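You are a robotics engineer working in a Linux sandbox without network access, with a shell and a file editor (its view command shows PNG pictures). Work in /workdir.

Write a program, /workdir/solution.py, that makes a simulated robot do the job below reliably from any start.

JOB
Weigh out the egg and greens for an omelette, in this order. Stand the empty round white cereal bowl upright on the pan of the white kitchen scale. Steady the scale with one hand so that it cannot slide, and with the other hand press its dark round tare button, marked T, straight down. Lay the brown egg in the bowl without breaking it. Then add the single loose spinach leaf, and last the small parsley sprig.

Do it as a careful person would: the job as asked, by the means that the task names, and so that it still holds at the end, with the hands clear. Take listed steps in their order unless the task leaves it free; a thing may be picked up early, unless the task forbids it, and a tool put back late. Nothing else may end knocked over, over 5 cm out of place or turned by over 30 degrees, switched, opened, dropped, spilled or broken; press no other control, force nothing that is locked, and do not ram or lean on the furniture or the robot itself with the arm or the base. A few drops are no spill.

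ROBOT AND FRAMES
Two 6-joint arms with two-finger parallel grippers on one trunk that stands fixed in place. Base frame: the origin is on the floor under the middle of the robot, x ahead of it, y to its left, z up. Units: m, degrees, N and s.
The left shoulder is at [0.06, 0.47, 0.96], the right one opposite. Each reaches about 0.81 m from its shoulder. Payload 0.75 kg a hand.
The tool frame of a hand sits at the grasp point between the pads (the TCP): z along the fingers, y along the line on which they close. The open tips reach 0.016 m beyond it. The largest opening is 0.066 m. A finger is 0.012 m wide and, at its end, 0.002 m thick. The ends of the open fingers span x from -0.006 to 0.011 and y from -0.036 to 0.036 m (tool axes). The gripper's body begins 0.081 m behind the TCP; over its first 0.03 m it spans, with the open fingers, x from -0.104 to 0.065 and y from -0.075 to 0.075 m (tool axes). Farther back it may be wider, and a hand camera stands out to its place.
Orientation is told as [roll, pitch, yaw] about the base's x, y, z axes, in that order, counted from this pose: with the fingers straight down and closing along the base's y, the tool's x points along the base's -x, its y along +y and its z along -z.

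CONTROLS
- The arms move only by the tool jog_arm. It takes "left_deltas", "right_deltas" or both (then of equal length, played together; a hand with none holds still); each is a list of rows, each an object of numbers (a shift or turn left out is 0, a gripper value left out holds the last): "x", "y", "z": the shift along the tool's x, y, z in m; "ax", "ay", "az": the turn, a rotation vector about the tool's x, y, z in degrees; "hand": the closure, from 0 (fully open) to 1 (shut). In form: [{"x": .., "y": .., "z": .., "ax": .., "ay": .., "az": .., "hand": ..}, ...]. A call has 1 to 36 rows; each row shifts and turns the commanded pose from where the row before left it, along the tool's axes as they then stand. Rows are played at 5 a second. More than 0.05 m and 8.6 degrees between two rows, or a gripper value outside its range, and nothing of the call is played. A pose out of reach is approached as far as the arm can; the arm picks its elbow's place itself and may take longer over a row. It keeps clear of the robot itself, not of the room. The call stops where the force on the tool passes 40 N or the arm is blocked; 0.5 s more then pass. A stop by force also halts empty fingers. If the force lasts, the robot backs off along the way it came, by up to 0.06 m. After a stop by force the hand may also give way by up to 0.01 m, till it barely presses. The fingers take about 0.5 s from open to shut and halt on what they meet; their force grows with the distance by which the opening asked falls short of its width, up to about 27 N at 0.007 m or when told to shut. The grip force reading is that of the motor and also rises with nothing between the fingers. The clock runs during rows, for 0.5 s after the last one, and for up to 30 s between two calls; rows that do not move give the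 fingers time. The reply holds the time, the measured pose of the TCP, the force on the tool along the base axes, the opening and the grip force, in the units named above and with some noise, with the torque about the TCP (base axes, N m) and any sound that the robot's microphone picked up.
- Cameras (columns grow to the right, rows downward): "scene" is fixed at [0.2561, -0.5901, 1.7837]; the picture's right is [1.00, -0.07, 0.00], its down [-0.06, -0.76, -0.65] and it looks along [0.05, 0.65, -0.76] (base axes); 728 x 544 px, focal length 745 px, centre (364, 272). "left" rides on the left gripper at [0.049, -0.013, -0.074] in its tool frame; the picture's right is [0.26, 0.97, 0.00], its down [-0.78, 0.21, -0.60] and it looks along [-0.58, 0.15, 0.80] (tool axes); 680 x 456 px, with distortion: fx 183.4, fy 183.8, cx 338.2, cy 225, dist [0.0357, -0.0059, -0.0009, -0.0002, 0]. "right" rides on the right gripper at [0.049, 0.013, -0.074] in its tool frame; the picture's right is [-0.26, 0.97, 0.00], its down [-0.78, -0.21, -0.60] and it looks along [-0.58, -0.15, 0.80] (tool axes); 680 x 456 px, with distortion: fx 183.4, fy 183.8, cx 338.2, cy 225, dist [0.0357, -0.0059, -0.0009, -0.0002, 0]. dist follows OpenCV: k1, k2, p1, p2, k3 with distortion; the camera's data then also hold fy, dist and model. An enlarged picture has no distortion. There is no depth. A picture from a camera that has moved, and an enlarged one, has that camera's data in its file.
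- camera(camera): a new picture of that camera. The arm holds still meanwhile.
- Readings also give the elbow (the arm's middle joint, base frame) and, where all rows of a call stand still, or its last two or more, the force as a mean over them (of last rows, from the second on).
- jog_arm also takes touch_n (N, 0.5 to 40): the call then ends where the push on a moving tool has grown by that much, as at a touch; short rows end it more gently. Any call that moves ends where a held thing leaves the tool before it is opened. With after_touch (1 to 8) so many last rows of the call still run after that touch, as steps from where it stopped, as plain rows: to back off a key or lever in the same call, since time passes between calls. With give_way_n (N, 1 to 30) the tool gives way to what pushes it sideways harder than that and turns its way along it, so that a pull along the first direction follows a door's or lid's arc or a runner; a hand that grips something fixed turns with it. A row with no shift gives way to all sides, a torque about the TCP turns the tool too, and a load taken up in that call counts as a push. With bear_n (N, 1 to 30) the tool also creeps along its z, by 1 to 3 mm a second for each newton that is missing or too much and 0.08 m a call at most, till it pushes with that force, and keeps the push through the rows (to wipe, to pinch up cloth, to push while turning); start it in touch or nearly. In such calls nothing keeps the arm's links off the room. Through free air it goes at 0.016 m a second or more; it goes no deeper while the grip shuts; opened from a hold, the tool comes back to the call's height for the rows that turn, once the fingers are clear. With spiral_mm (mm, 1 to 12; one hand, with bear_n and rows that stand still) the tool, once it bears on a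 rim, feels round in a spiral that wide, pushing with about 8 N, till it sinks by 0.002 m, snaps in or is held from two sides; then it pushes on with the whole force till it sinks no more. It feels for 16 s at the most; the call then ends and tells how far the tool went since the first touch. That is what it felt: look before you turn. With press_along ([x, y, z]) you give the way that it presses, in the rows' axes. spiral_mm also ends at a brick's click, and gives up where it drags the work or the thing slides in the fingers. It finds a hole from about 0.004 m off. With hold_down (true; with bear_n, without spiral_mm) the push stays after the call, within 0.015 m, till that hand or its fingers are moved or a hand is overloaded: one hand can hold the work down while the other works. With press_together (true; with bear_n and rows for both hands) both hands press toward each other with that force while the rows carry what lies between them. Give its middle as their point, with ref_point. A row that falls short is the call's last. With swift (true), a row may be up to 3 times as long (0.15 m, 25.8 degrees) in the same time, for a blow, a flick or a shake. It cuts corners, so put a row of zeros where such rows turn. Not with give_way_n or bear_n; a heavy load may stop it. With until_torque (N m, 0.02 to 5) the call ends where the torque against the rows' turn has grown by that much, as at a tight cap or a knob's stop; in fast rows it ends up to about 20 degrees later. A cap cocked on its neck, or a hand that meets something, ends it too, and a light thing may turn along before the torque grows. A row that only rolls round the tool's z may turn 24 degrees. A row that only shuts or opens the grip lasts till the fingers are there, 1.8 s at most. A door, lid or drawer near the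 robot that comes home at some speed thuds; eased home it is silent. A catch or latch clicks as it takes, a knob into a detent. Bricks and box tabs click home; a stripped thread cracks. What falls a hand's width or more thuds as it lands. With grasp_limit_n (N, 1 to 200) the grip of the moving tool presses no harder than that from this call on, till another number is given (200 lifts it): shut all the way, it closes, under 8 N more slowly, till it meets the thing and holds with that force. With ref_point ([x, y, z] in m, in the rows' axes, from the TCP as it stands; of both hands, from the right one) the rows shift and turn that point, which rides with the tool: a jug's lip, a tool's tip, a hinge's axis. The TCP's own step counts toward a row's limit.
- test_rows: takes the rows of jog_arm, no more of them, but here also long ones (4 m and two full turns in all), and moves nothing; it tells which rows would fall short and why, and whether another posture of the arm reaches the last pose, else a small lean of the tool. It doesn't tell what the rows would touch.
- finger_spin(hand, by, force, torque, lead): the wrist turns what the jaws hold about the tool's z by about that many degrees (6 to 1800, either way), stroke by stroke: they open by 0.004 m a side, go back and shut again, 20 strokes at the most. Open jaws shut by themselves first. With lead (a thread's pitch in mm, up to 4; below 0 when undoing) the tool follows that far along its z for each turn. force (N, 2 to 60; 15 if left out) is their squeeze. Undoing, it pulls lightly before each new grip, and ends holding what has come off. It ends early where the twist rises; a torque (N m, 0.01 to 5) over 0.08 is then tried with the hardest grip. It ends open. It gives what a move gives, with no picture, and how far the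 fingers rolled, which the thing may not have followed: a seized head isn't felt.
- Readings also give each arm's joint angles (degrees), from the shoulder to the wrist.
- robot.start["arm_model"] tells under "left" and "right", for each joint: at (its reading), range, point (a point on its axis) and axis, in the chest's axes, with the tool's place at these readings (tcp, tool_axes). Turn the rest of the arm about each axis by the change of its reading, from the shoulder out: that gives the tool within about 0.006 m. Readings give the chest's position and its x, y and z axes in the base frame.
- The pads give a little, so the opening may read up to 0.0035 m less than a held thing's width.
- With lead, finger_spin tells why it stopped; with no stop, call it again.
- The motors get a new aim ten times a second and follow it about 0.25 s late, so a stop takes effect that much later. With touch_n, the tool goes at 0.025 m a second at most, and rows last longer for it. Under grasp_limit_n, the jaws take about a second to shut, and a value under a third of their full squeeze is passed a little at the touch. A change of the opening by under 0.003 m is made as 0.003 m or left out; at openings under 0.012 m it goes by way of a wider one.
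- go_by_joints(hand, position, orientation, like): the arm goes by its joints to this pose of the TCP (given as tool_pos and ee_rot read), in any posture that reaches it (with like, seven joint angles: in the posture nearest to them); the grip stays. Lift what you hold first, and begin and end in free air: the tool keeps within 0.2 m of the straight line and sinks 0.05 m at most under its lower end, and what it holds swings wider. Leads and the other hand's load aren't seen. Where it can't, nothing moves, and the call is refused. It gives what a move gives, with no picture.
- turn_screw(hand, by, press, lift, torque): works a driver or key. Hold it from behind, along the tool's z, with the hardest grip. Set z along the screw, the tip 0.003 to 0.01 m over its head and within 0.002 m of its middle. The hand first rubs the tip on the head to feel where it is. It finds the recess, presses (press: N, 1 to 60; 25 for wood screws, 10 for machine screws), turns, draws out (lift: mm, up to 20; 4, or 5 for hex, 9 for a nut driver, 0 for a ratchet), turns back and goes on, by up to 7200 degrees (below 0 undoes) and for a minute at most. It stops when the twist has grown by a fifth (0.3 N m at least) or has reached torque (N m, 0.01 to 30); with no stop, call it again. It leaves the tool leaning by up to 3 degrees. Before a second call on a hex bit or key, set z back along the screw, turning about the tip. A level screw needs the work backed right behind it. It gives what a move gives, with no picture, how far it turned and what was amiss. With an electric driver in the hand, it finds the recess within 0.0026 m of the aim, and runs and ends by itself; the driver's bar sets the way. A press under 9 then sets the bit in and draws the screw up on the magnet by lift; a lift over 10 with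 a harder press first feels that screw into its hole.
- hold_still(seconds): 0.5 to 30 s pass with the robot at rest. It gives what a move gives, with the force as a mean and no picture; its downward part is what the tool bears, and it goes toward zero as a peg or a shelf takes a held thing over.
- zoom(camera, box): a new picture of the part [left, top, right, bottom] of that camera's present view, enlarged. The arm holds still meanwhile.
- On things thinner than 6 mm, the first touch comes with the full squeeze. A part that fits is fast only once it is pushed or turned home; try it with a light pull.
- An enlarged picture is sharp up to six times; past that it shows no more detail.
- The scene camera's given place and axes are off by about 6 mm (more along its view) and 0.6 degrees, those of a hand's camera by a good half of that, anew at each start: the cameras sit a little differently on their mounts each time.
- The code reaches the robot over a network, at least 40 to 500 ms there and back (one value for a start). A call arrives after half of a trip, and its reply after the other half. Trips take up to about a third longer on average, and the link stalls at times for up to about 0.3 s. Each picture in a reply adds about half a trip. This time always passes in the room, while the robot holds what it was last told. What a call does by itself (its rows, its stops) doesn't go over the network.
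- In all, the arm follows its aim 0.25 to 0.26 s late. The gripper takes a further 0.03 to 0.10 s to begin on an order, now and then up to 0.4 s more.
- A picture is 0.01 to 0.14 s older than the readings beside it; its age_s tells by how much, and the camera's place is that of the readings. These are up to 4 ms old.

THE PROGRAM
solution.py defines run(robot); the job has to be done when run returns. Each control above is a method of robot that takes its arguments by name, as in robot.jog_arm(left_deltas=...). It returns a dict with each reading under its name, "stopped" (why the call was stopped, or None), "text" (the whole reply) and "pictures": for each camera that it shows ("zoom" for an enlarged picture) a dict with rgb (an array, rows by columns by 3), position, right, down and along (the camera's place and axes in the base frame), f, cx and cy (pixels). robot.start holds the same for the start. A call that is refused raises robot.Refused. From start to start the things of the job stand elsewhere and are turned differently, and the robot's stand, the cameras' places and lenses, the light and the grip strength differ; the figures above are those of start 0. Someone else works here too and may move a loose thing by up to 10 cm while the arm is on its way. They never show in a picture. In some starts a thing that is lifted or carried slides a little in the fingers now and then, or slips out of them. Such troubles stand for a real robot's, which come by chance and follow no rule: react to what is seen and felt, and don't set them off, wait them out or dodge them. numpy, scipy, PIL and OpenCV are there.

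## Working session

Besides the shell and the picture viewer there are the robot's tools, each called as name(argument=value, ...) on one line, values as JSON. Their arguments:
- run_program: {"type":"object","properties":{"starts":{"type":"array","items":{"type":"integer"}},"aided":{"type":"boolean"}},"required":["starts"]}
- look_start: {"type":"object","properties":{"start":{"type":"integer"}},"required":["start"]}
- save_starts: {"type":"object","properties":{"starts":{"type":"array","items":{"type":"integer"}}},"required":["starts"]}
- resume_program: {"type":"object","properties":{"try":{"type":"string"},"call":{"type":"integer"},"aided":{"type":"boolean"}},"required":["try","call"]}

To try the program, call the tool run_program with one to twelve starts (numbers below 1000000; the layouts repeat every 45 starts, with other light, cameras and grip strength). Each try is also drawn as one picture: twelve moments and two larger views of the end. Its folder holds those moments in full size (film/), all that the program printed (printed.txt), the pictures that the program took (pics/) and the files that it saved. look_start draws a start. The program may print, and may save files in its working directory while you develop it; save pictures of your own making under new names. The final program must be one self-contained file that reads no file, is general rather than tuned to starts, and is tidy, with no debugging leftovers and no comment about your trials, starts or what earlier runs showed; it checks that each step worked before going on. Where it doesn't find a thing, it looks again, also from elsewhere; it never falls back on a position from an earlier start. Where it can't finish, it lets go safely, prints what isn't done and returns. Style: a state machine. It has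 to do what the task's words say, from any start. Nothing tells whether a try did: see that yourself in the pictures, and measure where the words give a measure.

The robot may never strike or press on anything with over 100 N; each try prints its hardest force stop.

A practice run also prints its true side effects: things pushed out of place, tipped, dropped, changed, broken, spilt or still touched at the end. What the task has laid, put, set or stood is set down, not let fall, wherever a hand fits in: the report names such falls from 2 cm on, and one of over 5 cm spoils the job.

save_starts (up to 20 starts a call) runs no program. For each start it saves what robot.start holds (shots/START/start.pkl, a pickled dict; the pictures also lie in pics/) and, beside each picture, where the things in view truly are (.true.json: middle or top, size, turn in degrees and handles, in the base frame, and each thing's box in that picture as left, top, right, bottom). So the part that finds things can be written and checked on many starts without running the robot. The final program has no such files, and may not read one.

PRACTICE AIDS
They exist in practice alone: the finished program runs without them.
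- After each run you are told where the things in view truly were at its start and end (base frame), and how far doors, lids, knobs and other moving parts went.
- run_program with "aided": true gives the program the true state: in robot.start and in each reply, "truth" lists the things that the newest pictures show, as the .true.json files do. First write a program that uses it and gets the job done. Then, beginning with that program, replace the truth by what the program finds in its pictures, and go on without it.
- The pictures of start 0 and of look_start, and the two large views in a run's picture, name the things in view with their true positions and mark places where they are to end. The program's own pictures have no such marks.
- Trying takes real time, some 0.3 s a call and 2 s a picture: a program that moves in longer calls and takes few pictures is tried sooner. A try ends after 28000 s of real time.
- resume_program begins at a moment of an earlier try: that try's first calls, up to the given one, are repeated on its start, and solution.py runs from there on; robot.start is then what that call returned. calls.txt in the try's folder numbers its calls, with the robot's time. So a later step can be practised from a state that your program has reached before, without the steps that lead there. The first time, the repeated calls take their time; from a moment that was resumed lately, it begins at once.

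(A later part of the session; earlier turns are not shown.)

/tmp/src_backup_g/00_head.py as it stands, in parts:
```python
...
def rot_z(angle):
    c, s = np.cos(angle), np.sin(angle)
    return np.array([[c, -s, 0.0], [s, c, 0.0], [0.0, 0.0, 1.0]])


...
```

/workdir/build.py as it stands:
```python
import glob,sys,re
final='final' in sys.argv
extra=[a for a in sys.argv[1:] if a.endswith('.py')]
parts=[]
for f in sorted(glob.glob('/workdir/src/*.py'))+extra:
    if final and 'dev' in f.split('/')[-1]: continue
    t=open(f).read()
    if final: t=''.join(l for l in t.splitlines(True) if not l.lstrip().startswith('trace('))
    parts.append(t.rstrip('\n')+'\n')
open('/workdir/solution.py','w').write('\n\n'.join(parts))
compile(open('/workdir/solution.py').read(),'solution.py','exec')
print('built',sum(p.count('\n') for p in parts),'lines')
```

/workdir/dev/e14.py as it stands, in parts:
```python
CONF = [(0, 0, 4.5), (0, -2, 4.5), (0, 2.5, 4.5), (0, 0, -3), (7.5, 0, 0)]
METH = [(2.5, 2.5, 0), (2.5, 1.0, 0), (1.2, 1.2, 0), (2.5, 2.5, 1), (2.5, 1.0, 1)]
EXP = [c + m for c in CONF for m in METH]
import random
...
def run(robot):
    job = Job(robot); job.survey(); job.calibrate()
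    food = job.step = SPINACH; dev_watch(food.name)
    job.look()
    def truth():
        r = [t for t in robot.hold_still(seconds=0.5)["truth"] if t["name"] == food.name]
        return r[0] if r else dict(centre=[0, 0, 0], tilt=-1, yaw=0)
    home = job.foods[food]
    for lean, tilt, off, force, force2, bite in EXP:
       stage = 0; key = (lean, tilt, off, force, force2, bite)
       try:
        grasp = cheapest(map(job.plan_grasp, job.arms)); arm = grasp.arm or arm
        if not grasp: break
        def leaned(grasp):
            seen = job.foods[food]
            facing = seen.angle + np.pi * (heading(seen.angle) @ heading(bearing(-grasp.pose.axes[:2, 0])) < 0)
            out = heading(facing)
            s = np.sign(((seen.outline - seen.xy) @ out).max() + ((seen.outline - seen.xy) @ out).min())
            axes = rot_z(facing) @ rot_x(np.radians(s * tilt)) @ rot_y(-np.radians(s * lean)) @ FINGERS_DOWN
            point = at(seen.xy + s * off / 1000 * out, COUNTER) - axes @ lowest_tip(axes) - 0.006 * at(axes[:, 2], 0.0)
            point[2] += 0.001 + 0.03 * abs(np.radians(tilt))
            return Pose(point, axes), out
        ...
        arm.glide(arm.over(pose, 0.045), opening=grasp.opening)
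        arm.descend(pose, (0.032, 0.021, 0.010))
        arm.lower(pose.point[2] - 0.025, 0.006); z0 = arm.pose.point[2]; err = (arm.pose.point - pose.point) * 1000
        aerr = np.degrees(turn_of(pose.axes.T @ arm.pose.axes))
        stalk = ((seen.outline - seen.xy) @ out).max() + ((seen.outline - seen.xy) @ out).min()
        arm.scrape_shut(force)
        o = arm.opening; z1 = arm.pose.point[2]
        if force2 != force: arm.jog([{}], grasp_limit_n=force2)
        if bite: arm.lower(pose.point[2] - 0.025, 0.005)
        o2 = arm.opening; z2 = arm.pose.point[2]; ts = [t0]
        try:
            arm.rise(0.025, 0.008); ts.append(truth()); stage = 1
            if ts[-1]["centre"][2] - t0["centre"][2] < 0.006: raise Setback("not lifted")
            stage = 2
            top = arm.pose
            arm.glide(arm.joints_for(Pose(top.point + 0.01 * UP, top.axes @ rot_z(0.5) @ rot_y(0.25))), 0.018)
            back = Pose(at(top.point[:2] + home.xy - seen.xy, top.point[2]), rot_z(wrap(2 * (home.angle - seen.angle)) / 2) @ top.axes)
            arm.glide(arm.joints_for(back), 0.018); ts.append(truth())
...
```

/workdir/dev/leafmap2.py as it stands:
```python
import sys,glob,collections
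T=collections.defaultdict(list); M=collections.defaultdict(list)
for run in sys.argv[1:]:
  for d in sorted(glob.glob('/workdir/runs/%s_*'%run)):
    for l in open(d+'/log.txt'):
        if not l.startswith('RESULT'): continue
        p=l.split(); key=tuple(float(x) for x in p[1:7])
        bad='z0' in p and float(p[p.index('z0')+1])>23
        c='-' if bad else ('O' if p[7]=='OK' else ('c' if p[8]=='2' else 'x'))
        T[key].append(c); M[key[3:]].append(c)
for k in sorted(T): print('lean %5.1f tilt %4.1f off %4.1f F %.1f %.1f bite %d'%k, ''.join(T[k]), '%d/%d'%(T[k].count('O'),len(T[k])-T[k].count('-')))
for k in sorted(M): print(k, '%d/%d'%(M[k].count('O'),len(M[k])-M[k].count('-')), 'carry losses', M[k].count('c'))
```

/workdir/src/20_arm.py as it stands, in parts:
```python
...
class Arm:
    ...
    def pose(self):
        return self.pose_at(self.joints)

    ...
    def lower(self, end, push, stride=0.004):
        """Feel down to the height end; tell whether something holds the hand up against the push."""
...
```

```bash
cd /workdir; python3 dev/leafmap2.py 050; grep RESULT runs/050_start193/log.txt | sort -k2,2g -k3,3g -k4,4g -k5,5g -k6,6g | cut -c1-200 | sed 's/000 / /g'
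```

```text
lean   0.0 tilt -2.0 off  4.5 F 1.2 1.2 bite 0 Oxcxxx 1/6
lean   0.0 tilt -2.0 off  4.5 F 2.5 1.0 bite 0 OxOxxx 2/6
lean   0.0 tilt -2.0 off  4.5 F 2.5 1.0 bite 1 xxxxOx 1/6
lean   0.0 tilt -2.0 off  4.5 F 2.5 2.5 bite 0 xxxxxx 0/6
lean   0.0 tilt -2.0 off  4.5 F 2.5 2.5 bite 1 Oxxxxx 1/6
lean   0.0 tilt  0.0 off -3.0 F 1.2 1.2 bite 0 OOOOOO 6/6
lean   0.0 tilt  0.0 off -3.0 F 2.5 1.0 bite 0 OOOOOO 6/6
lean   0.0 tilt  0.0 off -3.0 F 2.5 1.0 bite 1 OOOOOO 6/6
lean   0.0 tilt  0.0 off -3.0 F 2.5 2.5 bite 0 OOOOOO 6/6
lean   0.0 tilt  0.0 off -3.0 F 2.5 2.5 bite 1 OOOOOO 6/6
lean   0.0 tilt  0.0 off  4.5 F 1.2 1.2 bite 0 OOOOOO 6/6
lean   0.0 tilt  0.0 off  4.5 F 2.5 1.0 bite 0 OOOOOO 6/6
lean   0.0 tilt  0.0 off  4.5 F 2.5 1.0 bite 1 OOOOOO 6/6
lean   0.0 tilt  0.0 off  4.5 F 2.5 2.5 bite 0 OOOOOO 6/6
lean   0.0 tilt  0.0 off  4.5 F 2.5 2.5 bite 1 OOOOOO 6/6
lean   0.0 tilt  2.5 off  4.5 F 1.2 1.2 bite 0 OOOOOc 5/6
lean   0.0 tilt  2.5 off  4.5 F 2.5 1.0 bite 0 OOOOOO 6/6
lean   0.0 tilt  2.5 off  4.5 F 2.5 1.0 bite 1 OOOOOO 6/6
lean   0.0 tilt  2.5 off  4.5 F 2.5 2.5 bite 0 OOOOOO 6/6
lean   0.0 tilt  2.5 off  4.5 F 2.5 2.5 bite 1 OOOOOO 6/6
lean   7.5 tilt  0.0 off  0.0 F 1.2 1.2 bite 0 OOOOOx 5/6
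lean   7.5 tilt  0.0 off  0.0 F 2.5 1.0 bite 0 xOOOOx 4/6
lean   7.5 tilt  0.0 off  0.0 F 2.5 1.0 bite 1 OOOOOO 6/6
lean   7.5 tilt  0.0 off  0.0 F 2.5 2.5 bite 0 OOOOxO 5/6
lean   7.5 tilt  0.0 off  0.0 F 2.5 2.5 bite 1 xxOOxOx 3/7
(1.2, 1.2, 0.0) 23/30 carry losses 2
(2.5, 1.0, 0.0) 24/30 carry losses 0
(2.5, 1.0, 1.0) 25/30 carry losses 0
(2.5, 2.5, 0.0) 23/30 carry losses 0
(2.5, 2.5, 1.0) 22/31 carry losses 0
RESULT 0 -2 4.5 1.2 1.2 0 FAIL 0 along -2.6 z0 18.2 up 1.3 1.3 aerr [-0.2  0.4 -0.3] open 39.4 39.4 tilts [10] yaw -101.0 stalk 6
RESULT 0 -2 4.5 2.5 1.0 0 FAIL 0 along 0.0 z0 18.1 up 1.6 1.7 aerr [-0.1  0.4  0.2] open 39.0 39.0 tilts [10] yaw -102.0 stalk 6
RESULT 0 -2 4.5 2.5 1.0 1 FAIL 0 along -1.3 z0 18.0 up 0.5 -0.3 aerr [-0.1  0.3  0.4] open 39.3 39.3 tilts [10] yaw -97.0 stalk 6
RESULT 0 -2 4.5 2.5 2.5 0 FAIL 0 along -1.3 z0 17.8 up 0.7 0.7 aerr [-0.2  0.3  0.1] open 39.1 39.1 tilts [10] yaw -102.0 stalk 6
RESULT 0 -2 4.5 2.5 2.5 1 FAIL 0 along -2.1 z0 17.9 up 0.5 -0.3 aerr [-0.3  0.1 -0. ] open 39.1 39.1 tilts [10] yaw -101.0 stalk 6
RESULT 0 0 -3 1.2 1.2 0 OK   9 along 1.4 z0 17.0 up 0.5 0.5 aerr [ 0.  -0.1  0.2] open 40.0 40.0 tilts [10, 12, 12] yaw -101.0 stalk 6
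RESULT 0 0 -3 2.5 1.0 0 OK   9 along -0.8 z0 17.1 up 0.7 0.9 aerr [ 0.1  0.5 -0.1] open 40.2 40.2 tilts [10, 12, 12] yaw -94.0 stalk 5
RESULT 0 0 -3 2.5 1.0 1 OK   9 along 1.7 z0 17.0 up 0.5 0.2 aerr [-0.  -0.5  0. ] open 39.8 39.8 tilts [10, 12, 12] yaw -102.0 stalk 6
RESULT 0 0 -3 2.5 2.5 0 OK   9 along -3.6 z0 16.8 up 0.6 0.6 aerr [0.  0.7 0.4] open 39.8 39.8 tilts [10, 13, 12] yaw -101.0 stalk 6
RESULT 0 0 -3 2.5 2.5 1 OK   9 along 2.0 z0 17.1 up 0.6 0.1 aerr [ 0.2  0.1 -0.1] open 40.2 40.2 tilts [10, 12, 12] yaw -102.0 stalk 6
RESULT 0 0 4.5 1.2 1.2 0 OK   9 along 0.5 z0 16.9 up 0.5 0.5 aerr [ 0.2 -0.2 -0.6] open 39.9 39.9 tilts [10, 12, 12] yaw -102.0 stalk 6
RESULT 0 0 4.5 2.5 1.0 0 OK   9 along 0.5 z0 17.1 up 0.6 0.8 aerr [-0.1 -0.4  0.2] open 40.0 40.0 tilts [10, 12, 13] yaw -102.0 stalk 6
RESULT 0 0 4.5 2.5 1.0 1 OK   9 along 2.5 z0 17.0 up 2.3 0.1 aerr [ 0.   0.1 -0.4] open 39.6 39.8 tilts [10, 13, 13] yaw -101.0 stalk 6
RESULT 0 0 4.5 2.5 2.5 0 OK   9 along -1.3 z0 16.9 up 0.6 0.6 aerr [ 0.   0.2 -0.2] open 40.0 40.0 tilts [10, 12, 12] yaw -98.0 stalk 6
RESULT 0 0 4.5 2.5 2.5 1 OK   9 along -2.1 z0 17.2 up 1.4 -0.2 aerr [-0.3  0.3  0.3] open 40.0 40.0 tilts [10, 12, 12] yaw -98.0 stalk 6
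RESULT 0 2.5 4.5 1.2 1.2 0 OK   9 along 1.4 z0 18.6 up 1.1 1.1 aerr [-0.1  0.2 -0.1] open 39.6 39.6 tilts [10, 10, 10] yaw -102.0 stalk 6
RESULT 0 2.5 4.5 2.5 1.0 0 OK   9 along 0.7 z0 18.3 up 0.7 1.1 aerr [ 0.2 -0.2  0.5] open 39.8 39.8 tilts [10, 11, 11] yaw -101.0 stalk 6
RESULT 0 2.5 4.5 2.5 1.0 1 OK   9 along 1.5 z0 18.3 up 0.6 -0.3 aerr [-0.1  0.1  0.1] open 39.3 39.6 tilts [10, 11, 12] yaw -101.0 stalk 6
RESULT 0 2.5 4.5 2.5 2.5 0 OK   9 along 0.1 z0 18.6 up 1.0 1.0 aerr [-0.  -0.5  0.1] open 39.4 39.4 tilts [10, 11, 11] yaw -100.0 stalk 6
RESULT 0 2.5 4.5 2.5 2.5 1 OK   9 along 0.7 z0 18.2 up 1.0 -0.3 aerr [-0.   0.2  0.5] open 39.4 39.4 tilts [10, 13, 13] yaw -101.0 stalk 5
RESULT 7.5 0 0 1.2 1.2 0 OK   9 along 0.8 z0 18.1 up 0.6 0.6 aerr [ 0.2 -0.3  0.2] open 39.8 39.8 tilts [10, 12, 12] yaw -98.0 stalk 6
RESULT 7.5 0 0 2.5 1.0 0 OK   9 along -0.9 z0 18.1 up 0.5 0.3 aerr [-0.3 -0.3  0.1] open 39.6 39.8 tilts [10, 12, 12] yaw -101.0 stalk 6
RESULT 7.5 0 0 2.5 1.0 1 OK   9 along 0.3 z0 18.1 up 0.5 0.1 aerr [-0.2 -0.2  0.1] open 39.6 39.9 tilts [10, 12, 12] yaw -101.0 stalk 6
RESULT 7.5 0 0 2.5 2.5 0 OK   9 along 1.3 z0 18.1 up 0.8 0.8 aerr [ 0.1  0.5 -0.1] open 39.8 39.8 tilts [10, 13, 13] yaw -101.0 stalk 6
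RESULT 7.5 0 0 2.5 2.5 1 FAIL 0 along -2.4 z0 18.2 up 1.3 -0.1 aerr [0.3 0.5 0.2] open 39.1 38.9 tilts [10] yaw -102.0 stalk 6
```

```bash
cd /workdir; grep -h "STOP" runs/050_start193/log.txt | cut -c1-130; grep -h "^calibrate" runs/049_start193/log.txt runs/050_start193/log.txt;  grep -h "STOP" runs/049_start193/log.txt runs/048_start13/log.txt runs/048_start238/log.txt| cut -c1-130; sed -n '222,252p' runs/049_start193/log.txt | cut -c1-200
```

```text
  jog right 54.6000 5 [ 0.3237 -0.0873  0.9365] L 0.469 F 6 -2.2000 o 0.0162  STOP stopped in row 4 (right hand): the held thing l
  jog right 172.3000 5 [ 0.3226 -0.08    0.9361] L 0.498 F 5 -1.5000 o 0.0193  STOP stopped in row 4 (right hand): the held thing 
  jog right 335.1000 5 [ 0.3196 -0.0811  0.9375] L 0.494 F 2 1.1000 o 0.0232  STOP stopped in row 5 (right hand): the held thing l
  jog right 533.5000 5 [ 0.3198 -0.0843  0.9385] L 0.492 F 7 -1.7000 o 0.0184  STOP stopped in row 4 (right hand): the held thing 
  jog right 561.6000 5 [ 0.3215 -0.0843  0.9355] L 0.492 F 12 -0.3000 o 0.0293  STOP stopped in row 4 (right hand): the held thing
  jog right 674.1000 5 [ 0.3195 -0.0826  0.9355] L 0.493 F 8 -3.2000 o 0.0223  STOP stopped in row 4 (right hand): the held thing 
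calibrate right 1.6229 [-0.7  0.3 -0.3 -0.1  2.  -2.3] [ 4.3888 -7.9307]
calibrate right 2.3348 [-1.  -0.1  0.2  0.3  2.  -2.6] [ 5.3675 -5.5895]
calibrate left 4.0695 [-1.9 -0.3  0.8  4.6 -3.8 -1.6] [-1.4946 -8.3003]
calibrate left 5.1508 [-1.9 -0.1  0.5  4.7 -3.8 -1.5] [-2.2736 -8.2116]
calibrate right 1.6473 [-0.7  0.2 -0.2 -0.   1.8 -2.3] [ 4.2156 -8.4951]
calibrate right 2.1653 [-0.9 -0.  -0.   0.2  2.  -2.5] [ 5.5769 -7.0059]
calibrate left 4.0162 [-1.9 -0.4  0.8  4.6 -3.8 -1.5] [-1.4018 -8.0571]
calibrate left 5.6051 [-1.9 -0.1  0.4  4.7 -3.7 -1.5] [-2.3359 -8.2408]
  jog right 170.2000 6 [ 0.3229 -0.082   0.94  ] L 0.496 F 2 1.9000 o 0.0232  STOP stopped in row 4 (right hand): the held thing l
  jog right 202.8000 6 [ 0.3235 -0.0795  0.9362] L 0.499 F 7 -1.7000 o 0.0231  STOP stopped in row 4 (right hand): the held thing 
  jog right 226.8000 6 [ 0.3236 -0.0776  0.9362] L 0.500 F 1 -0.4000 o 0.0229  STOP stopped in row 4 (right hand): the held thing 
  jog right 257.3000 6 [ 0.3206 -0.0792  0.9381] L 0.496 F 2 0.4000 o 0.0226  STOP stopped in row 4 (right hand): the held thing l
  jog right 282.1000 6 [ 0.3228 -0.0751  0.9357] L 0.501 F 3 1.1000 o 0.0208  STOP stopped in row 4 (right hand): the held thing l
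  jog right 315.9000 13 [ 0.4373 -0.0737  1.0584] L 0.542 F 2 1.0000 o 0.0206  STOP stopped in row 11 (right hand): the held thing
  jog right 168.3000 6 [ 0.3093 -0.0773  0.9363] L 0.495 F 6 2.0000 o 0.0178  STOP stopped in row 3 (right hand): the held thing l
  jog right 192.1000 6 [ 0.3085 -0.0807  0.9388] L 0.495 F 9 -2.4000 o 0.0188  STOP stopped in row 4 (right hand): the held thing 
  jog right 218.3000 6 [ 0.3164 -0.0786  0.9424] L 0.499 F 9 -2.7000 o 0.0195  STOP stopped in row 4 (right hand): the held thing 
  jog right 242.8000 6 [ 0.3123 -0.085   0.9375] L 0.494 F 8 -3.2000 o 0.0199  STOP stopped in row 4 (right hand): the held thing 
  jog right 181.5000 6 [ 0.3322 -0.067   0.9361] L 0.475 F 9 -3.5000 o 0.0182  STOP stopped in row 4 (right hand): the held thing 
===== PICK spinach leaf
grasp right cost 8.1 lean 0 L 0.494 roll -3 at [ 0.3236 -0.0824  0.917 ] open 0.063 0.04122933976448436
  jog right 153.2000 4 [ 0.3262 -0.0822  0.9937] L 0.498 F 22 3.1000 o 0.0660   | [0.318, -0.077, 0.904] tilt 10
     miss [ 0.33 -0.2   0.54 -0.19 -0.48  0.68] drag [0.12 1.11 0.49 0.2  0.4  0.1 ] [ 1. -1.  1.  1. -1. -1.]
  look right v021
food spinach leaf (array([ 0.3201, -0.0887]), 71, np.float64(0.057), np.float64(0.04), True, 0.9)
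grasp right cost 0.4 lean 0 L 0.494 roll -1 at [ 0.3232 -0.0824  0.917 ] open 0.063 0.041012734033637664
  jog right 154.9000 4 [ 0.3243 -0.0815  0.962 ] L 0.494 F 5 4.6000 o 0.0630   | [0.318, -0.077, 0.904] tilt 10
     miss [-0.18  0.45 -0.78  0.55  0.86 -0.1 ] drag [0.12 1.24 0.49 0.1  0.4  0.1 ] [ 1.  1.  1. -1. -1.  1.]
  look right v022
food spinach leaf (array([ 0.3199, -0.0886]), 70, np.float64(0.057), np.float64(0.04), True, 0.9)
still there [-0.199   0.0122  0.    ]
  jog right 156.2000 3 [ 0.3234 -0.0816  0.9499] L 0.497 F 21 -4.3000 o 0.0630   | [0.318, -0.077, 0.904] tilt 10
     miss [ 0.   -0.11  0.33 -0.09 -0.72 -0.09] drag [0.12 1.24 0.39 0.1  0.18 0.13] [-1.  1. -1.  1.  1. -1.]
  jog right 157.3000 3 [ 0.3241 -0.0807  0.9384] L 0.496 F 8 7.1000 o 0.0630   | [0.318, -0.077, 0.904] tilt 10
     miss [ 0.05  0.    0.04 -0.18  0.1  -0.01] drag [0.12 1.24 0.4  0.16 0.15 0.13] [-0.9  1.   1.  -1.  -1.  -1. ]
  jog right 158.5000 3 [ 0.3241 -0.0826  0.9269] L 0.496 F 4 4.1000 o 0.0630   | [0.318, -0.077, 0.904] tilt 10
     miss [ 0.04  0.08 -0.14  0.16  0.06  0.06] drag [0.12 1.24 0.4  0.16 0.17 0.13] [ 0.7  1.   1.  -1.   1.  -1. ]
  jog right 159.3000 1 [ 0.3225 -0.0837  0.9218] L 0.496 F 7 2.4000 o 0.0630   | [0.318, -0.077, 0.904] tilt 10
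  jog right 160.1000 1 [ 0.3224 -0.0839  0.9183] L 0.496 F 5 4.2000 o 0.0630   | [0.318, -0.077, 0.904] tilt 10
  jog right 160.8000 1 [ 0.3221 -0.0839  0.9171] L 0.496 F 10 9.7000 o 0.0628   | [0.318, -0.077, 0.904] tilt 10
  jog right 161.6000 1 [ 0.3221 -0.0839  0.917 ] L 0.496 F 14 9.2000 o 0.0628   | [0.318, -0.077, 0.904] tilt 10
at grasp [-1.1168 -1.5032 -0.0413]
  jog right 162.4000 1 [ 0.3222 -0.084   0.9171] L 0.496 F 8 2.4000 o 0.0631   | [0.318, -0.077, 0.904] tilt 10
  jog right 165.3000 1 [ 0.3221 -0.0839  0.9171] L 0.496 F 6 5.9000 o 0.0400   | [0.316, -0.076, 0.904] tilt 11
  jog right 166.0000 1 [ 0.3222 -0.0838  0.9172] L 0.496 F 8 5.6000 o 0.0404   | [0.316, -0.076, 0.904] tilt 11
  jog right 166.8000 1 [ 0.3222 -0.0837  0.9172] L 0.496 F 2 1.3000 o 0.0404   | [0.317, -0.076, 0.904] tilt 11
  jog right 167.6000 1 [ 0.3221 -0.084   0.9174] L 0.496 F 6 -0.9000 o 0.0404   | [0.316, -0.076, 0.904] tilt 11
  jog right 168.4000 1 [ 0.3229 -0.0835  0.9181] L 0.496 F 11 3.5000 o 0.0400   | [0.317, -0.076, 0.904] tilt 11
  jog right 170.2000 6 [ 0.3229 -0.082   0.94  ] L 0.496 F 2 1.9000 o 0.0232  STOP stopped in row 4 (right hand): the held thing left the tool; the commanded pose is now the measured one | [0.318, -0.
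SETBACK the right arm was stopped in row 4 (right hand): the held thing left the tool
```

```bash
cd /workdir; n=$(grep -n "RESULT 0 0 4.5000 2.5000 2.5000 0" runs/050_start193/log.txt | cut -d: -f1); sed -n "$((n-36)),${n}p" runs/050_start193/log.txt | cut -c1-200; grep -n "jog_arm" runs/049_start193/calls.txt | sed -n '95,112p' | cut -c1-420
```

```text
     miss [ 0.04 -0.1  -0.35 -0.04  0.19  0.27] drag [0.16 1.02 0.4  0.11 0.16 0.11] [-1.  1. -1.  1.  1.  1.]
  look right v016
food spinach leaf (array([ 0.3186, -0.0861]), 75, np.float64(0.055), np.float64(0.041), True, 0.9)
  jog right 342.0000 5 [ 0.3204 -0.0787  0.9925] L 0.498 F 21 2.4000 o 0.0660   | [0.316, -0.075, 0.904] tilt 10
     miss [-0.13 -0.01  0.    0.21 -0.1  -0.71] drag [0.12 1.02 0.4  0.11 0.19 0.32] [ 1.  -1.   1.  -0.5 -1.  -1. ]
  look right v017
food spinach leaf (array([ 0.318 , -0.0861]), 75, np.float64(0.057), np.float64(0.041), True, 0.9)
  jog right 344.7000 4 [ 0.3199 -0.0779  0.9622] L 0.496 F 6 2.9000 o 0.0630   | [0.316, -0.075, 0.904] tilt 10
     miss [-0.05  0.17 -0.3  -0.07  0.21  0.32] drag [0.13 1.08 0.4  0.11 0.19 0.32] [-1.  1.  1.  1. -1. -1.]
  jog right 345.8000 3 [ 0.3215 -0.0776  0.9501] L 0.498 F 19 -4.7000 o 0.0630   | [0.316, -0.075, 0.904] tilt 10
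     miss [-0.   -0.04  0.23  0.17 -0.15 -0.56] drag [0.13 1.08 0.33 0.1  0.15 0.16] [-1.  1. -1. -1.  1.  1.]
  jog right 347.0000 3 [ 0.3206 -0.0774  0.9388] L 0.498 F 4 3.5000 o 0.0630   | [0.316, -0.075, 0.904] tilt 10
     miss [ 0.04  0.02  0.08 -0.19  0.07  0.12] drag [0.13 1.08 0.35 0.1  0.13 0.12] [-1.  1.  1.  1. -1. -1.]
  jog right 348.4000 3 [ 0.3207 -0.0788  0.9273] L 0.498 F 4 4.1000 o 0.0630   | [0.316, -0.075, 0.904] tilt 10
     miss [ 0.09 -0.02  0.09 -0.07 -0.08  0.16] drag [0.13 1.08 0.35 0.12 0.12 0.17] [ 0.1  1.   1.  -1.   1.   1. ]
  jog right 349.2000 1 [ 0.3214 -0.0797  0.9236] L 0.497 F 5 5.2000 o 0.0630   | [0.316, -0.075, 0.904] tilt 10
  jog right 350.0000 1 [ 0.3203 -0.0805  0.9182] L 0.497 F 6 2.5000 o 0.0630   | [0.316, -0.075, 0.904] tilt 10
  jog right 350.7000 1 [ 0.3203 -0.0808  0.9169] L 0.497 F 9 8.5000 o 0.0630   | [0.316, -0.075, 0.904] tilt 10
  jog right 351.5000 1 [ 0.3203 -0.0808  0.9169] L 0.497 F 11 8.7000 o 0.0630   | [0.316, -0.075, 0.904] tilt 10
  jog right 352.3000 1 [ 0.3202 -0.0809  0.917 ] L 0.497 F 9 6.0000 o 0.0631   | [0.316, -0.075, 0.904] tilt 10
  jog right 357.9000 1 [ 0.3202 -0.0809  0.917 ] L 0.497 F 7 5.2000 o 0.0607   | [0.316, -0.075, 0.904] tilt 10
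  jog right 358.8000 1 [ 0.3202 -0.081   0.917 ] L 0.497 F 4 4.3000 o 0.0574   | [0.316, -0.075, 0.904] tilt 10
  jog right 359.6000 1 [ 0.32   -0.0815  0.917 ] L 0.497 F 3 2.9000 o 0.0473   | [0.316, -0.075, 0.904] tilt 10
  jog right 360.4000 1 [ 0.3195 -0.0818  0.917 ] L 0.497 F 11 0.5000 o 0.0400   | [0.314, -0.075, 0.904] tilt 9
  jog right 361.2000 1 [ 0.3195 -0.0818  0.917 ] L 0.497 F 10 0.3000 o 0.0400   | [0.314, -0.075, 0.905] tilt 9
  jog right 361.9000 1 [ 0.3193 -0.0811  0.9169] L 0.497 F 6 4.3000 o 0.0400   | [0.314, -0.074, 0.904] tilt 10
  jog right 362.7000 1 [ 0.3193 -0.0811  0.917 ] L 0.497 F 4 0.5000 o 0.0400   | [0.314, -0.074, 0.904] tilt 10
  jog right 363.5000 1 [ 0.3195 -0.0808  0.917 ] L 0.497 F 15 4.5000 o 0.0400   | [0.314, -0.074, 0.904] tilt 10
  jog right 364.3000 1 [ 0.3194 -0.081   0.917 ] L 0.497 F 3 -1.3000 o 0.0400   | [0.314, -0.074, 0.904] tilt 10
  jog right 365.0000 1 [ 0.3199 -0.0814  0.9175] L 0.497 F 17 1.3000 o 0.0400   | [0.314, -0.074, 0.905] tilt 10
  jog right 366.6000 5 [ 0.32   -0.0803  0.9407] L 0.496 F 14 -3.3000 o 0.0400   | [0.315, -0.073, 0.928] tilt 12
     miss [-0.03 -0.1  -0.24 -0.08  0.16 -0.04] drag [0.13 1.08 0.35 0.12 0.12 0.17] [ 0.1 -1.   0.6  1.   0.8  1. ]
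  jog right 370.1000 9 [ 0.3198 -0.0792  0.9508] L 0.543 F 24 -4.7000 o 0.0400   | [0.311, -0.073, 0.939] tilt 1
     miss [-0.08  0.29 -0.39 -0.02  0.67  0.11] drag [0.13 1.16 0.35 0.12 0.12 0.17] [-1.  1. -1.  1.  1.  1.]
  jog right 372.2000 8 [ 0.3243 -0.0835  0.9438] L 0.497 F 21 0.9000 o 0.0400   | [0.319, -0.076, 0.931] tilt 12
     miss [ 0.15  0.12  0.42  0.1  -0.46 -0.16] drag [0.18 1.13 0.48 0.1  0.26 0.22] [ 1. -1.  1. -1. -1. -1.]
RESULT 0 0 4.5000 2.5000 2.5000 0 OK   9 along -1.3 z0 16.9 up 0.6 0.6 aerr [ 0.   0.2 -0.2] open 40.0 40.0 tilts [10, 12, 12] yaw -98.0000 stalk 6
119:119 170.2 s jog_arm
120:120 171.5 s jog_arm
121:121 172.2 s jog_arm
122:122 173.4 s jog_arm
123:123 175.2 s jog_arm
124:124 176.4 s jog_arm
126:126 179.4 s jog_arm
128:128 181.0 s jog_arm
130:130 182.3 s jog_arm
131:131 183.4 s jog_arm
132:132 184.6 s jog_arm
133:133 185.4 s jog_arm
134:134 186.2 s jog_arm
135:135 187.0 s jog_arm
136:136 187.8 s jog_arm
137:137 188.6 s jog_arm
138:138 189.3 s jog_arm
139:139 194.9 s jog_arm
```

```bash
cd /workdir
python3 - <<'E'
s=open('dev/e14.py').read()
s=s.replace('''CONF = [(0, 0, 4.5), (0, -2, 4.5), (0, 2.5, 4.5), (0, 0, -3), (7.5, 0, 0)]
METH = [(2.5, 2.5, 0), (2.5, 1.0, 0), (1.2, 1.2, 0), (2.5, 2.5, 1), (2.5, 1.0, 1)]
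EXP = [c + m for c in CONF for m in METH]''','''EXP = [(0, tilt, off, 2.5, 2.5, swing) for tilt in (0, 1.3) for off in (0, 4.5, 9) for swing in (-20, -10, 10, 20)]''')
s=s.replace('force2, bite in EXP','force2, swing in EXP').replace('force2, bite)','force2, swing)').replace("        if bite: arm.lower(pose.point[2] - 0.025, 0.005)\n","")
s=s.replace('axes = rot_z(facing) @','axes = rot_z(facing + np.radians(swing)) @')
open('dev/e15.py','w').write(s)
E
python3 build.py dev/e15.py
```

```text
built 2101 lines
```

run_program(starts=[193,224,230,236,233,243], aided=true)

```text
start 193: the program ran to its end; ended at 959 s after 875 calls; force stops 0; side effects: none; picture: runs/051_start193/film.png
truly, at the start (base frame, m): cereal bowl middle [0.45, 0.202, 0.934], turned -7.0 degrees; kitchen scale pan top [0.471, -0.048, 0.918], turned 180.0 degrees; kitchen scale middle [0.471, -0.03, 0.909], turned 180.0 degrees; kitchen scale tare button middle [0.416, 0.056, 0.919], slid to -0.0 (shut 0.0, open 0.002); egg middle [0.299, -0.203, 0.919], turned -22.0 degrees; spinach leaf middle [0.318, -0.077, 0.904], turned -102.0 degrees; parsley sprig middle [0.296, 0.261, 0.921], turned 171.0 degrees; top right island drawer middle [0.477, 0.07, 0.779], slid to 0.0 (shut 0.0, open 0.475)
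truly, at the end (base frame, m): cereal bowl middle [0.45, 0.202, 0.934], turned -7.0 degrees; kitchen scale pan top [0.471, -0.048, 0.918], turned 180.0 degrees; kitchen scale middle [0.471, -0.03, 0.909], turned 180.0 degrees; kitchen scale tare button middle [0.416, 0.056, 0.919], slid to -0.0 (shut 0.0, open 0.002); egg middle [0.299, -0.203, 0.919], turned -22.0 degrees; spinach leaf middle [0.315, -0.08, 0.904], turned -112.0 degrees; parsley sprig middle [0.296, 0.261, 0.921], turned 171.0 degrees; square dinner plate middle [0.659, 0.503, 0.914], turned -83.0 degrees
truly, parts that move: kitchen scale tare button slides from 0 (shut) to 2 (open) mm: -0 at the start, -0 to -0 on the way, -0 at the end; top right island drawer slides from 0 (shut) to 475 (open) mm: 0 at the start, 0 to 0 on the way, 0 at the end; dial turns from 0 (shut) to 355 (open) degrees: 0 at the start, 0 to 0 on the way, 0 at the end

start 224: the program ran to its end; ended at 1105 s after 830 calls; force stops 0; side effects: none; picture: runs/051_start224/film.png
truly, at the start (base frame, m): cereal bowl middle [0.48, 0.25, 0.934], turned -90.0 degrees; kitchen scale pan top [0.478, 0.004, 0.918], turned 101.0 degrees; kitchen scale middle [0.496, 0.007, 0.909], turned 101.0 degrees; kitchen scale tare button middle [0.57, 0.078, 0.919], slid to -0.0 (shut 0.0, open 0.002); egg middle [0.503, -0.2, 0.919], turned 45.0 degrees; spinach leaf middle [0.317, -0.133, 0.904], turned 113.0 degrees; parsley sprig middle [0.329, 0.22, 0.921], turned -44.0 degrees; top right island drawer middle [0.527, 0.07, 0.779], slid to 0.0 (shut 0.0, open 0.475)
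truly, at the end (base frame, m): cereal bowl middle [0.48, 0.25, 0.934], turned -90.0 degrees; kitchen scale pan top [0.478, 0.004, 0.918], turned 101.0 degrees; kitchen scale middle [0.496, 0.007, 0.909], turned 101.0 degrees; kitchen scale tare button middle [0.57, 0.078, 0.919], slid to -0.0 (shut 0.0, open 0.002); egg middle [0.503, -0.2, 0.919], turned 45.0 degrees; spinach leaf middle [0.321, -0.132, 0.904], turned 115.0 degrees; parsley sprig middle [0.329, 0.22, 0.921], turned -44.0 degrees
truly, parts that move: kitchen scale tare button slides from 0 (shut) to 2 (open) mm: -0 at the start, -0 to -0 on the way, -0 at the end; top right island drawer slides from 0 (shut) to 475 (open) mm: 0 at the start, 0 to 0 on the way, 0 at the end; dial turns from 0 (shut) to 355 (open) degrees: 0 at the start, 0 to 0 on the way, 0 at the end; second right island drawer slides from 0 (shut) to 475 (open) mm: 0 at the start, 0 to 0 on the way, 0 at the end

start 230: the program ran to its end; ended at 1130 s after 801 calls; force stops 0; side effects: none; picture: runs/051_start230/film.png
truly, at the start (base frame, m): cereal bowl middle [0.433, 0.142, 0.934], turned -8.0 degrees; kitchen scale pan top [0.459, -0.065, 0.918], turned -91.0 degrees; kitchen scale middle [0.441, -0.065, 0.909], turned -91.0 degrees; kitchen scale tare button middle [0.354, -0.119, 0.919], slid to -0.0 (shut 0.0, open 0.002); egg middle [0.425, -0.261, 0.919], turned -101.0 degrees; spinach leaf middle [0.327, -0.252, 0.904], turned 106.0 degrees; parsley sprig middle [0.286, 0.12, 0.921], turned -67.0 degrees; top right island drawer middle [0.477, -0.03, 0.779], slid to 0.0 (shut 0.0, open 0.475)
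truly, at the end (base frame, m): cereal bowl middle [0.433, 0.142, 0.934], turned -8.0 degrees; kitchen scale pan top [0.459, -0.065, 0.918], turned -91.0 degrees; kitchen scale middle [0.441, -0.065, 0.909], turned -91.0 degrees; kitchen scale tare button middle [0.354, -0.119, 0.919], slid to -0.0 (shut 0.0, open 0.002); egg middle [0.425, -0.261, 0.919], turned -101.0 degrees; spinach leaf middle [0.328, -0.251, 0.904], turned 105.0 degrees; parsley sprig middle [0.286, 0.12, 0.921], turned -67.0 degrees; china garlic spoon middle [0.585, 0.595, 0.916], turned -59.0 degrees; square dinner plate middle [0.659, 0.402, 0.914], turned -83.0 degrees; china salt spoon middle [0.636, 0.619, 0.916], turned -57.0 degrees; mushroom slice middle [0.659, 0.686, 0.955], turned -180.0 degrees; mushroom slice middle [0.667, 0.684, 0.962], turned -27.0 degrees
truly, parts that move: kitchen scale tare button slides from 0 (shut) to 2 (open) mm: -0 at the start, -0 to -0 on the way, -0 at the end; top right island drawer slides from 0 (shut) to 475 (open) mm: 0 at the start, 0 to 0 on the way, 0 at the end; second right island drawer slides from 0 (shut) to 475 (open) mm: 0 at the start, 0 to 0 on the way, 0 at the end

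start 236: the program ran to its end; ended at 918 s after 864 calls; force stops 0; side effects: none; picture: runs/051_start236/film.png
truly, at the start (base frame, m): cereal bowl middle [0.48, 0.2, 0.934], turned -90.0 degrees; kitchen scale pan top [0.48, -0.023, 0.918], turned 89.0 degrees; kitchen scale middle [0.498, -0.023, 0.909], turned 89.0 degrees; kitchen scale tare button middle [0.585, 0.03, 0.919], slid to -0.0 (shut 0.0, open 0.002); egg middle [0.517, -0.15, 0.919], turned -132.0 degrees; spinach leaf middle [0.319, -0.173, 0.904], turned -129.0 degrees; parsley sprig middle [0.345, 0.259, 0.921], turned 86.0 degrees
truly, at the end (base frame, m): cereal bowl middle [0.48, 0.2, 0.934], turned -90.0 degrees; kitchen scale pan top [0.48, -0.023, 0.918], turned 89.0 degrees; kitchen scale middle [0.498, -0.023, 0.909], turned 89.0 degrees; kitchen scale tare button middle [0.585, 0.03, 0.919], slid to -0.0 (shut 0.0, open 0.002); egg middle [0.517, -0.15, 0.919], turned -132.0 degrees; spinach leaf middle [0.32, -0.177, 0.904], turned -124.0 degrees; parsley sprig middle [0.345, 0.259, 0.921], turned 86.0 degrees; china garlic spoon middle [0.635, 0.645, 0.916], turned -59.0 degrees
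truly, parts that move: kitchen scale tare button slides from 0 (shut) to 2 (open) mm: -0 at the start, -0 to -0 on the way, -0 at the end; top right island drawer slides from 0 (shut) to 475 (open) mm: 0 at the start, 0 to 0 on the way, 0 at the end; dial turns from 0 (shut) to 355 (open) degrees: 0 at the start, 0 to 0 on the way, 0 at the end; second right island drawer slides from 0 (shut) to 475 (open) mm: 0 at the start, 0 to 0 on the way, 0 at the end

start 233: the program ran to its end; ended at 963 s after 749 calls; force stops 0; side effects: none; picture: runs/051_start233/film.png
truly, at the start (base frame, m): cereal bowl middle [0.312, 0.237, 0.934], turned 106.0 degrees; kitchen scale pan top [0.468, -0.06, 0.918], turned -90.0 degrees; kitchen scale middle [0.45, -0.06, 0.909], turned -90.0 degrees; kitchen scale tare button middle [0.364, -0.115, 0.919], slid to -0.0 (shut 0.0, open 0.002); egg middle [0.55, -0.242, 0.919], turned 147.0 degrees; spinach leaf middle [0.305, -0.309, 0.904], turned -173.0 degrees; parsley sprig middle [0.276, -0.024, 0.921], turned -85.0 degrees; top right island drawer middle [0.477, -0.03, 0.779], slid to 0.0 (shut 0.0, open 0.475)
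truly, at the end (base frame, m): cereal bowl middle [0.312, 0.237, 0.934], turned 106.0 degrees; kitchen scale pan top [0.468, -0.06, 0.918], turned -90.0 degrees; kitchen scale middle [0.45, -0.06, 0.909], turned -90.0 degrees; kitchen scale tare button middle [0.364, -0.115, 0.919], slid to -0.0 (shut 0.0, open 0.002); egg middle [0.55, -0.242, 0.919], turned 147.0 degrees; spinach leaf middle [0.306, -0.306, 0.904], turned -171.0 degrees; parsley sprig middle [0.276, -0.024, 0.921], turned -85.0 degrees; china garlic spoon middle [0.585, 0.595, 0.916], turned -59.0 degrees; square dinner plate middle [0.659, 0.402, 0.914], turned -83.0 degrees; china salt spoon middle [0.636, 0.619, 0.916], turned -57.0 degrees; mushroom slice middle [0.659, 0.686, 0.955], turned -180.0 degrees; mushroom slice middle [0.667, 0.684, 0.962], turned -27.0 degrees
truly, parts that move: kitchen scale tare button slides from 0 (shut) to 2 (open) mm: -0 at the start, -0 to -0 on the way, -0 at the end; top right island drawer slides from 0 (shut) to 475 (open) mm: 0 at the start, 0 to 0 on the way, 0 at the end; second right island drawer slides from 0 (shut) to 475 (open) mm: 0 at the start, 0 to 0 on the way, 0 at the end

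start 243: the program ran to its end; ended at 892 s after 786 calls; force stops 0; side effects: none; picture: runs/051_start243/film.png
truly, at the start (base frame, m): cereal bowl middle [0.403, 0.34, 0.934], turned -25.0 degrees; kitchen scale pan top [0.503, 0.065, 0.918], turned -165.0 degrees; kitchen scale middle [0.498, 0.082, 0.909], turned -165.0 degrees; kitchen scale tare button middle [0.423, 0.151, 0.919], slid to -0.0 (shut 0.0, open 0.002); egg middle [0.371, -0.271, 0.919], turned 2.0 degrees; spinach leaf middle [0.29, -0.185, 0.904], turned -166.0 degrees; parsley sprig middle [0.27, 0.052, 0.921], turned -175.0 degrees
truly, at the end (base frame, m): cereal bowl middle [0.403, 0.34, 0.934], turned -25.0 degrees; kitchen scale pan top [0.503, 0.065, 0.918], turned -165.0 degrees; kitchen scale middle [0.498, 0.082, 0.909], turned -165.0 degrees; kitchen scale tare button middle [0.423, 0.151, 0.919], slid to -0.0 (shut 0.0, open 0.002); egg middle [0.371, -0.271, 0.919], turned 2.0 degrees; spinach leaf middle [0.291, -0.185, 0.904], turned -165.0 degrees; parsley sprig middle [0.27, 0.052, 0.921], turned -175.0 degrees; china garlic spoon middle [0.585, 0.645, 0.916], turned -59.0 degrees; square dinner plate middle [0.659, 0.453, 0.914], turned -83.0 degrees; china salt spoon middle [0.635, 0.669, 0.916], turned -57.0 degrees
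truly, parts that move: kitchen scale tare button slides from 0 (shut) to 2 (open) mm: -0 at the start, -0 to -0 on the way, -0 at the end; top right island drawer slides from 0 (shut) to 475 (open) mm: 0 at the start, 0 to 0 on the way, 0 at the end; dial turns from 0 (shut) to 355 (open) degrees: 0 at the start, 0 to 0 on the way, 0 at the end; second right island drawer slides from 0 (shut) to 475 (open) mm: 0 at the start, 0 to 0 on the way, 0 at the end
```

```bash
cd /workdir; python3 dev/leafmap2.py 051 | sed 's/bite/swing/'
```

```text
lean   0.0 tilt  0.0 off  0.0 F 2.5 2.5 swing -20 cxxxOx 1/6
lean   0.0 tilt  0.0 off  0.0 F 2.5 2.5 swing -10 xcxxOx 1/6
lean   0.0 tilt  0.0 off  0.0 F 2.5 2.5 swing 10 OOOOOO 6/6
lean   0.0 tilt  0.0 off  0.0 F 2.5 2.5 swing 20 OOOOOO 6/6
lean   0.0 tilt  0.0 off  4.5 F 2.5 2.5 swing -20 OxxxOx 2/6
lean   0.0 tilt  0.0 off  4.5 F 2.5 2.5 swing -10 OxxOOx 3/6
lean   0.0 tilt  0.0 off  4.5 F 2.5 2.5 swing 10 OOOOOO 6/6
lean   0.0 tilt  0.0 off  4.5 F 2.5 2.5 swing 20 OOOOOO 6/6
lean   0.0 tilt  0.0 off  9.0 F 2.5 2.5 swing -20 Oxxxxx 1/6
lean   0.0 tilt  0.0 off  9.0 F 2.5 2.5 swing -10 OOxxOx 3/6
lean   0.0 tilt  0.0 off  9.0 F 2.5 2.5 swing 10 OOOOOO 6/6
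lean   0.0 tilt  0.0 off  9.0 F 2.5 2.5 swing 20 OOOOOO 6/6
lean   0.0 tilt  1.3 off  0.0 F 2.5 2.5 swing -20 OxxcOO 3/6
lean   0.0 tilt  1.3 off  0.0 F 2.5 2.5 swing -10 OOOOxx 4/6
lean   0.0 tilt  1.3 off  0.0 F 2.5 2.5 swing 10 OOOOOO 6/6
lean   0.0 tilt  1.3 off  0.0 F 2.5 2.5 swing 20 OOOOOO 6/6
lean   0.0 tilt  1.3 off  4.5 F 2.5 2.5 swing -20 OxOxxO 3/6
lean   0.0 tilt  1.3 off  4.5 F 2.5 2.5 swing -10 xOOxOO 4/6
lean   0.0 tilt  1.3 off  4.5 F 2.5 2.5 swing 10 OOOOOO 6/6
lean   0.0 tilt  1.3 off  4.5 F 2.5 2.5 swing 20 OOOOOO 6/6
lean   0.0 tilt  1.3 off  9.0 F 2.5 2.5 swing -20 OOOxxx 3/6
lean   0.0 tilt  1.3 off  9.0 F 2.5 2.5 swing -10 OOOOOO 6/6
lean   0.0 tilt  1.3 off  9.0 F 2.5 2.5 swing 10 cOOOOO 5/6
lean   0.0 tilt  1.3 off  9.0 F 2.5 2.5 swing 20 OOOcOO 5/6
(2.5, 2.5, -20.0) 13/36 carry losses 2
(2.5, 2.5, -10.0) 21/36 carry losses 1
(2.5, 2.5, 10.0) 35/36 carry losses 1
(2.5, 2.5, 20.0) 35/36 carry losses 1
```

```bash
cd /workdir; grep -n "class Sighting" -A95 src/10_vision.py
```

```text
114:class Sighting:
115-    xy: np.ndarray
116-    angle: float        # direction of its longer side
117-    length: float
118-    width: float
119-    whole: bool         # nothing hides a part of it
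120-    outline: np.ndarray  # points that it covers, stalk included
121-    balls: np.ndarray    # middles and radii of balls that fill it
122-    floor: float         # height of what it lies on
123-
124-    def moved(self, xy, angle, floor):
125-        """The same thing turned by the angle and laid elsewhere."""
126-        spin = rot_z(angle)[:2, :2].T
127-        balls = np.c_[(self.balls[:, :2] - self.xy) @ spin + xy, self.balls[:, 2:] + [floor - self.floor, 0.0]]
128-        return replace(self, xy=xy, angle=self.angle + angle, outline=(self.outline - self.xy) @ spin + xy,
129-                       balls=balls, floor=floor)
130-
131-
132-def fill_with_balls(plan, mask, thickest):
133-    depth = ndimage.distance_transform_edt(mask)[mask] * plan.step
134-    points, balls = plan.xy[mask], []
135-    while len(points) and len(balls) < 24:
136-        k = np.argmax(depth)
137-        radius = np.clip(depth[k], 0.003, thickest)
138-        balls.append([*points[k], plan.z, radius])
139-        left = norm(points - points[k]) > radius + 0.005
140-        points, depth = points[left], depth[left]
141-    return np.array(balls)
142-
143-
144-def food_mask(plan, food):
145-    coloured = plan.colour > 0.19
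146-    if food is EGG:
147-        return ndimage.binary_fill_holes(coloured & (plan.greenness < -0.03) & (plan.greenness > -0.36))
148-    green = (plan.colour > 0.24) & (plan.greenness > -0.01) & (plan.value > 0.1)
149-    core = morph(green, cv2.MORPH_ERODE, 0.002 / plan.step).astype(np.float32)
150-    # In light and in shade, spinach is a yellower green than parsley, whose stalk is told by its thinness.
151-    red_share, green_share = (blur(core * plan.rgb[..., k], 0.004 / plan.step) for k in (0, 1))
152-    spinach = (green_share > 0.005) & (red_share > 0.79 * green_share)
153-    return green & (spinach if food is SPINACH else ~(spinach & morph(green, cv2.MORPH_OPEN, 0.0035 / plan.step)))
154-
155-
156-def find_food(view, food, area, floor=COUNTER, step=0.001):
157-    """The best match for the food within the area, taken to lie at height floor, or None."""
158-    plan = Plan(view, area, floor + food.middle, step)
159-    mask = food_mask(plan, food)
160-    solid = morph(morph(mask, cv2.MORPH_CLOSE, 0.0015 / step), cv2.MORPH_OPEN, 0.004 / step)
161-    groups, count = ndimage.label(morph(solid, cv2.MORPH_DILATE, (0.006 if food is PARSLEY else 0.001) / step))
162-    best, least = None, np.inf
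163-    for label in range(1, count + 1):
164-        blob = solid & (groups == label)
165-        body = plan.xy[blob]
166-        xy = body.mean(0)
167-        # Seen at a slant, the thing's height stretches its outline along the line of sight.
168-        slant = (xy - view.position[:2]) / (view.position[2] - plan.z)
169-        stretch = food.half_height ** 2 / 4 * np.outer(slant, slant)
170-        spread = np.cov(body.T)
171-        variances, directions = np.linalg.eigh(spread - stretch)
172-        width, length = 4 * np.sqrt(np.maximum(variances, 1e-6))
173-        expected = food.area * np.sqrt(1 + np.pi * food.half_height ** 2 / food.area * (slant @ slant))
174-        share = len(body) * step ** 2 / expected
175-        if not 0.25 < share < 1.9 or length > (0.115 if food is PARSLEY else 0.085):
176-            continue
177-        near = morph(blob, cv2.MORPH_DILATE, 0.003 / step)
178-        rim = morph(blob, cv2.MORPH_DILATE, 0.012 / step) & ~morph(blob, cv2.MORPH_DILATE, 0.005 / step)
179-        edge = np.ones_like(blob)
180-        edge[1:-1, 1:-1] = plan.hidden[1:-1, 1:-1]
181-        cut = np.count_nonzero(near & edge) * step ** 2 > 2e-5
182-        misfit = abs(np.log(share)) + 3 * np.mean(mask[rim]) + 0.2 * cut
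183-        if misfit < min(least, 1.7):
184-            parts, _ = ndimage.label(morph(mask, cv2.MORPH_DILATE, 0.002 / step))
185-            outline = blob | mask & np.isin(parts, parts[blob & mask])
186-            best, least = Sighting(xy, bearing(directions[:, 1]), length, width, share > 0.6 and not cut,
187-                                   plan.xy[outline], fill_with_balls(plan, outline, food.half_height), floor), misfit
188-    return best
189-
190-
191-# ---------------------------------------------------------------- finding the bowl
192-
193-def rim_strength(plan, centres, radii):
194-    """How much the circles with these centres and radii look like the bright rim."""
195-    spokes = heading(np.linspace(0, 2 * np.pi, 120, endpoint=False))
196-    light = blur(np.log(plan.light + 0.05), 0.0007 / plan.step)
197-    covered = morph(plan.hidden | (plan.colour > 0.2), cv2.MORPH_DILATE, 0.003 / plan.step)
198-    circles = centres[:, None] + radii[:, None, None] * spokes
199-    inner, top, outer = (plan.pick(light, circles + offset * spokes) for offset in (-0.004, 0.0, 0.004))
200-    seen = plan.pick(covered, circles, 1.0) < 0.5
201-    ridge = 0.6 * np.tanh((top - inner) / 0.035) + 0.4 * np.tanh((top - outer) / 0.035)
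202-    return (ridge * seen).sum(1) / np.maximum(seen.sum(1), 70)
203-
204-
205-def find_bowl(view, area, floor=COUNTER):
206-    """The middle of the upright bowl within the area and the strength of the match, or None."""
207-    z, step = floor + BOWL_HEIGHT, 0.0015
208-    plan = Plan(view, [area[0] - 0.085, area[1] + 0.085], z, step)
209-    light = np.log(plan.light + 0.05)
```

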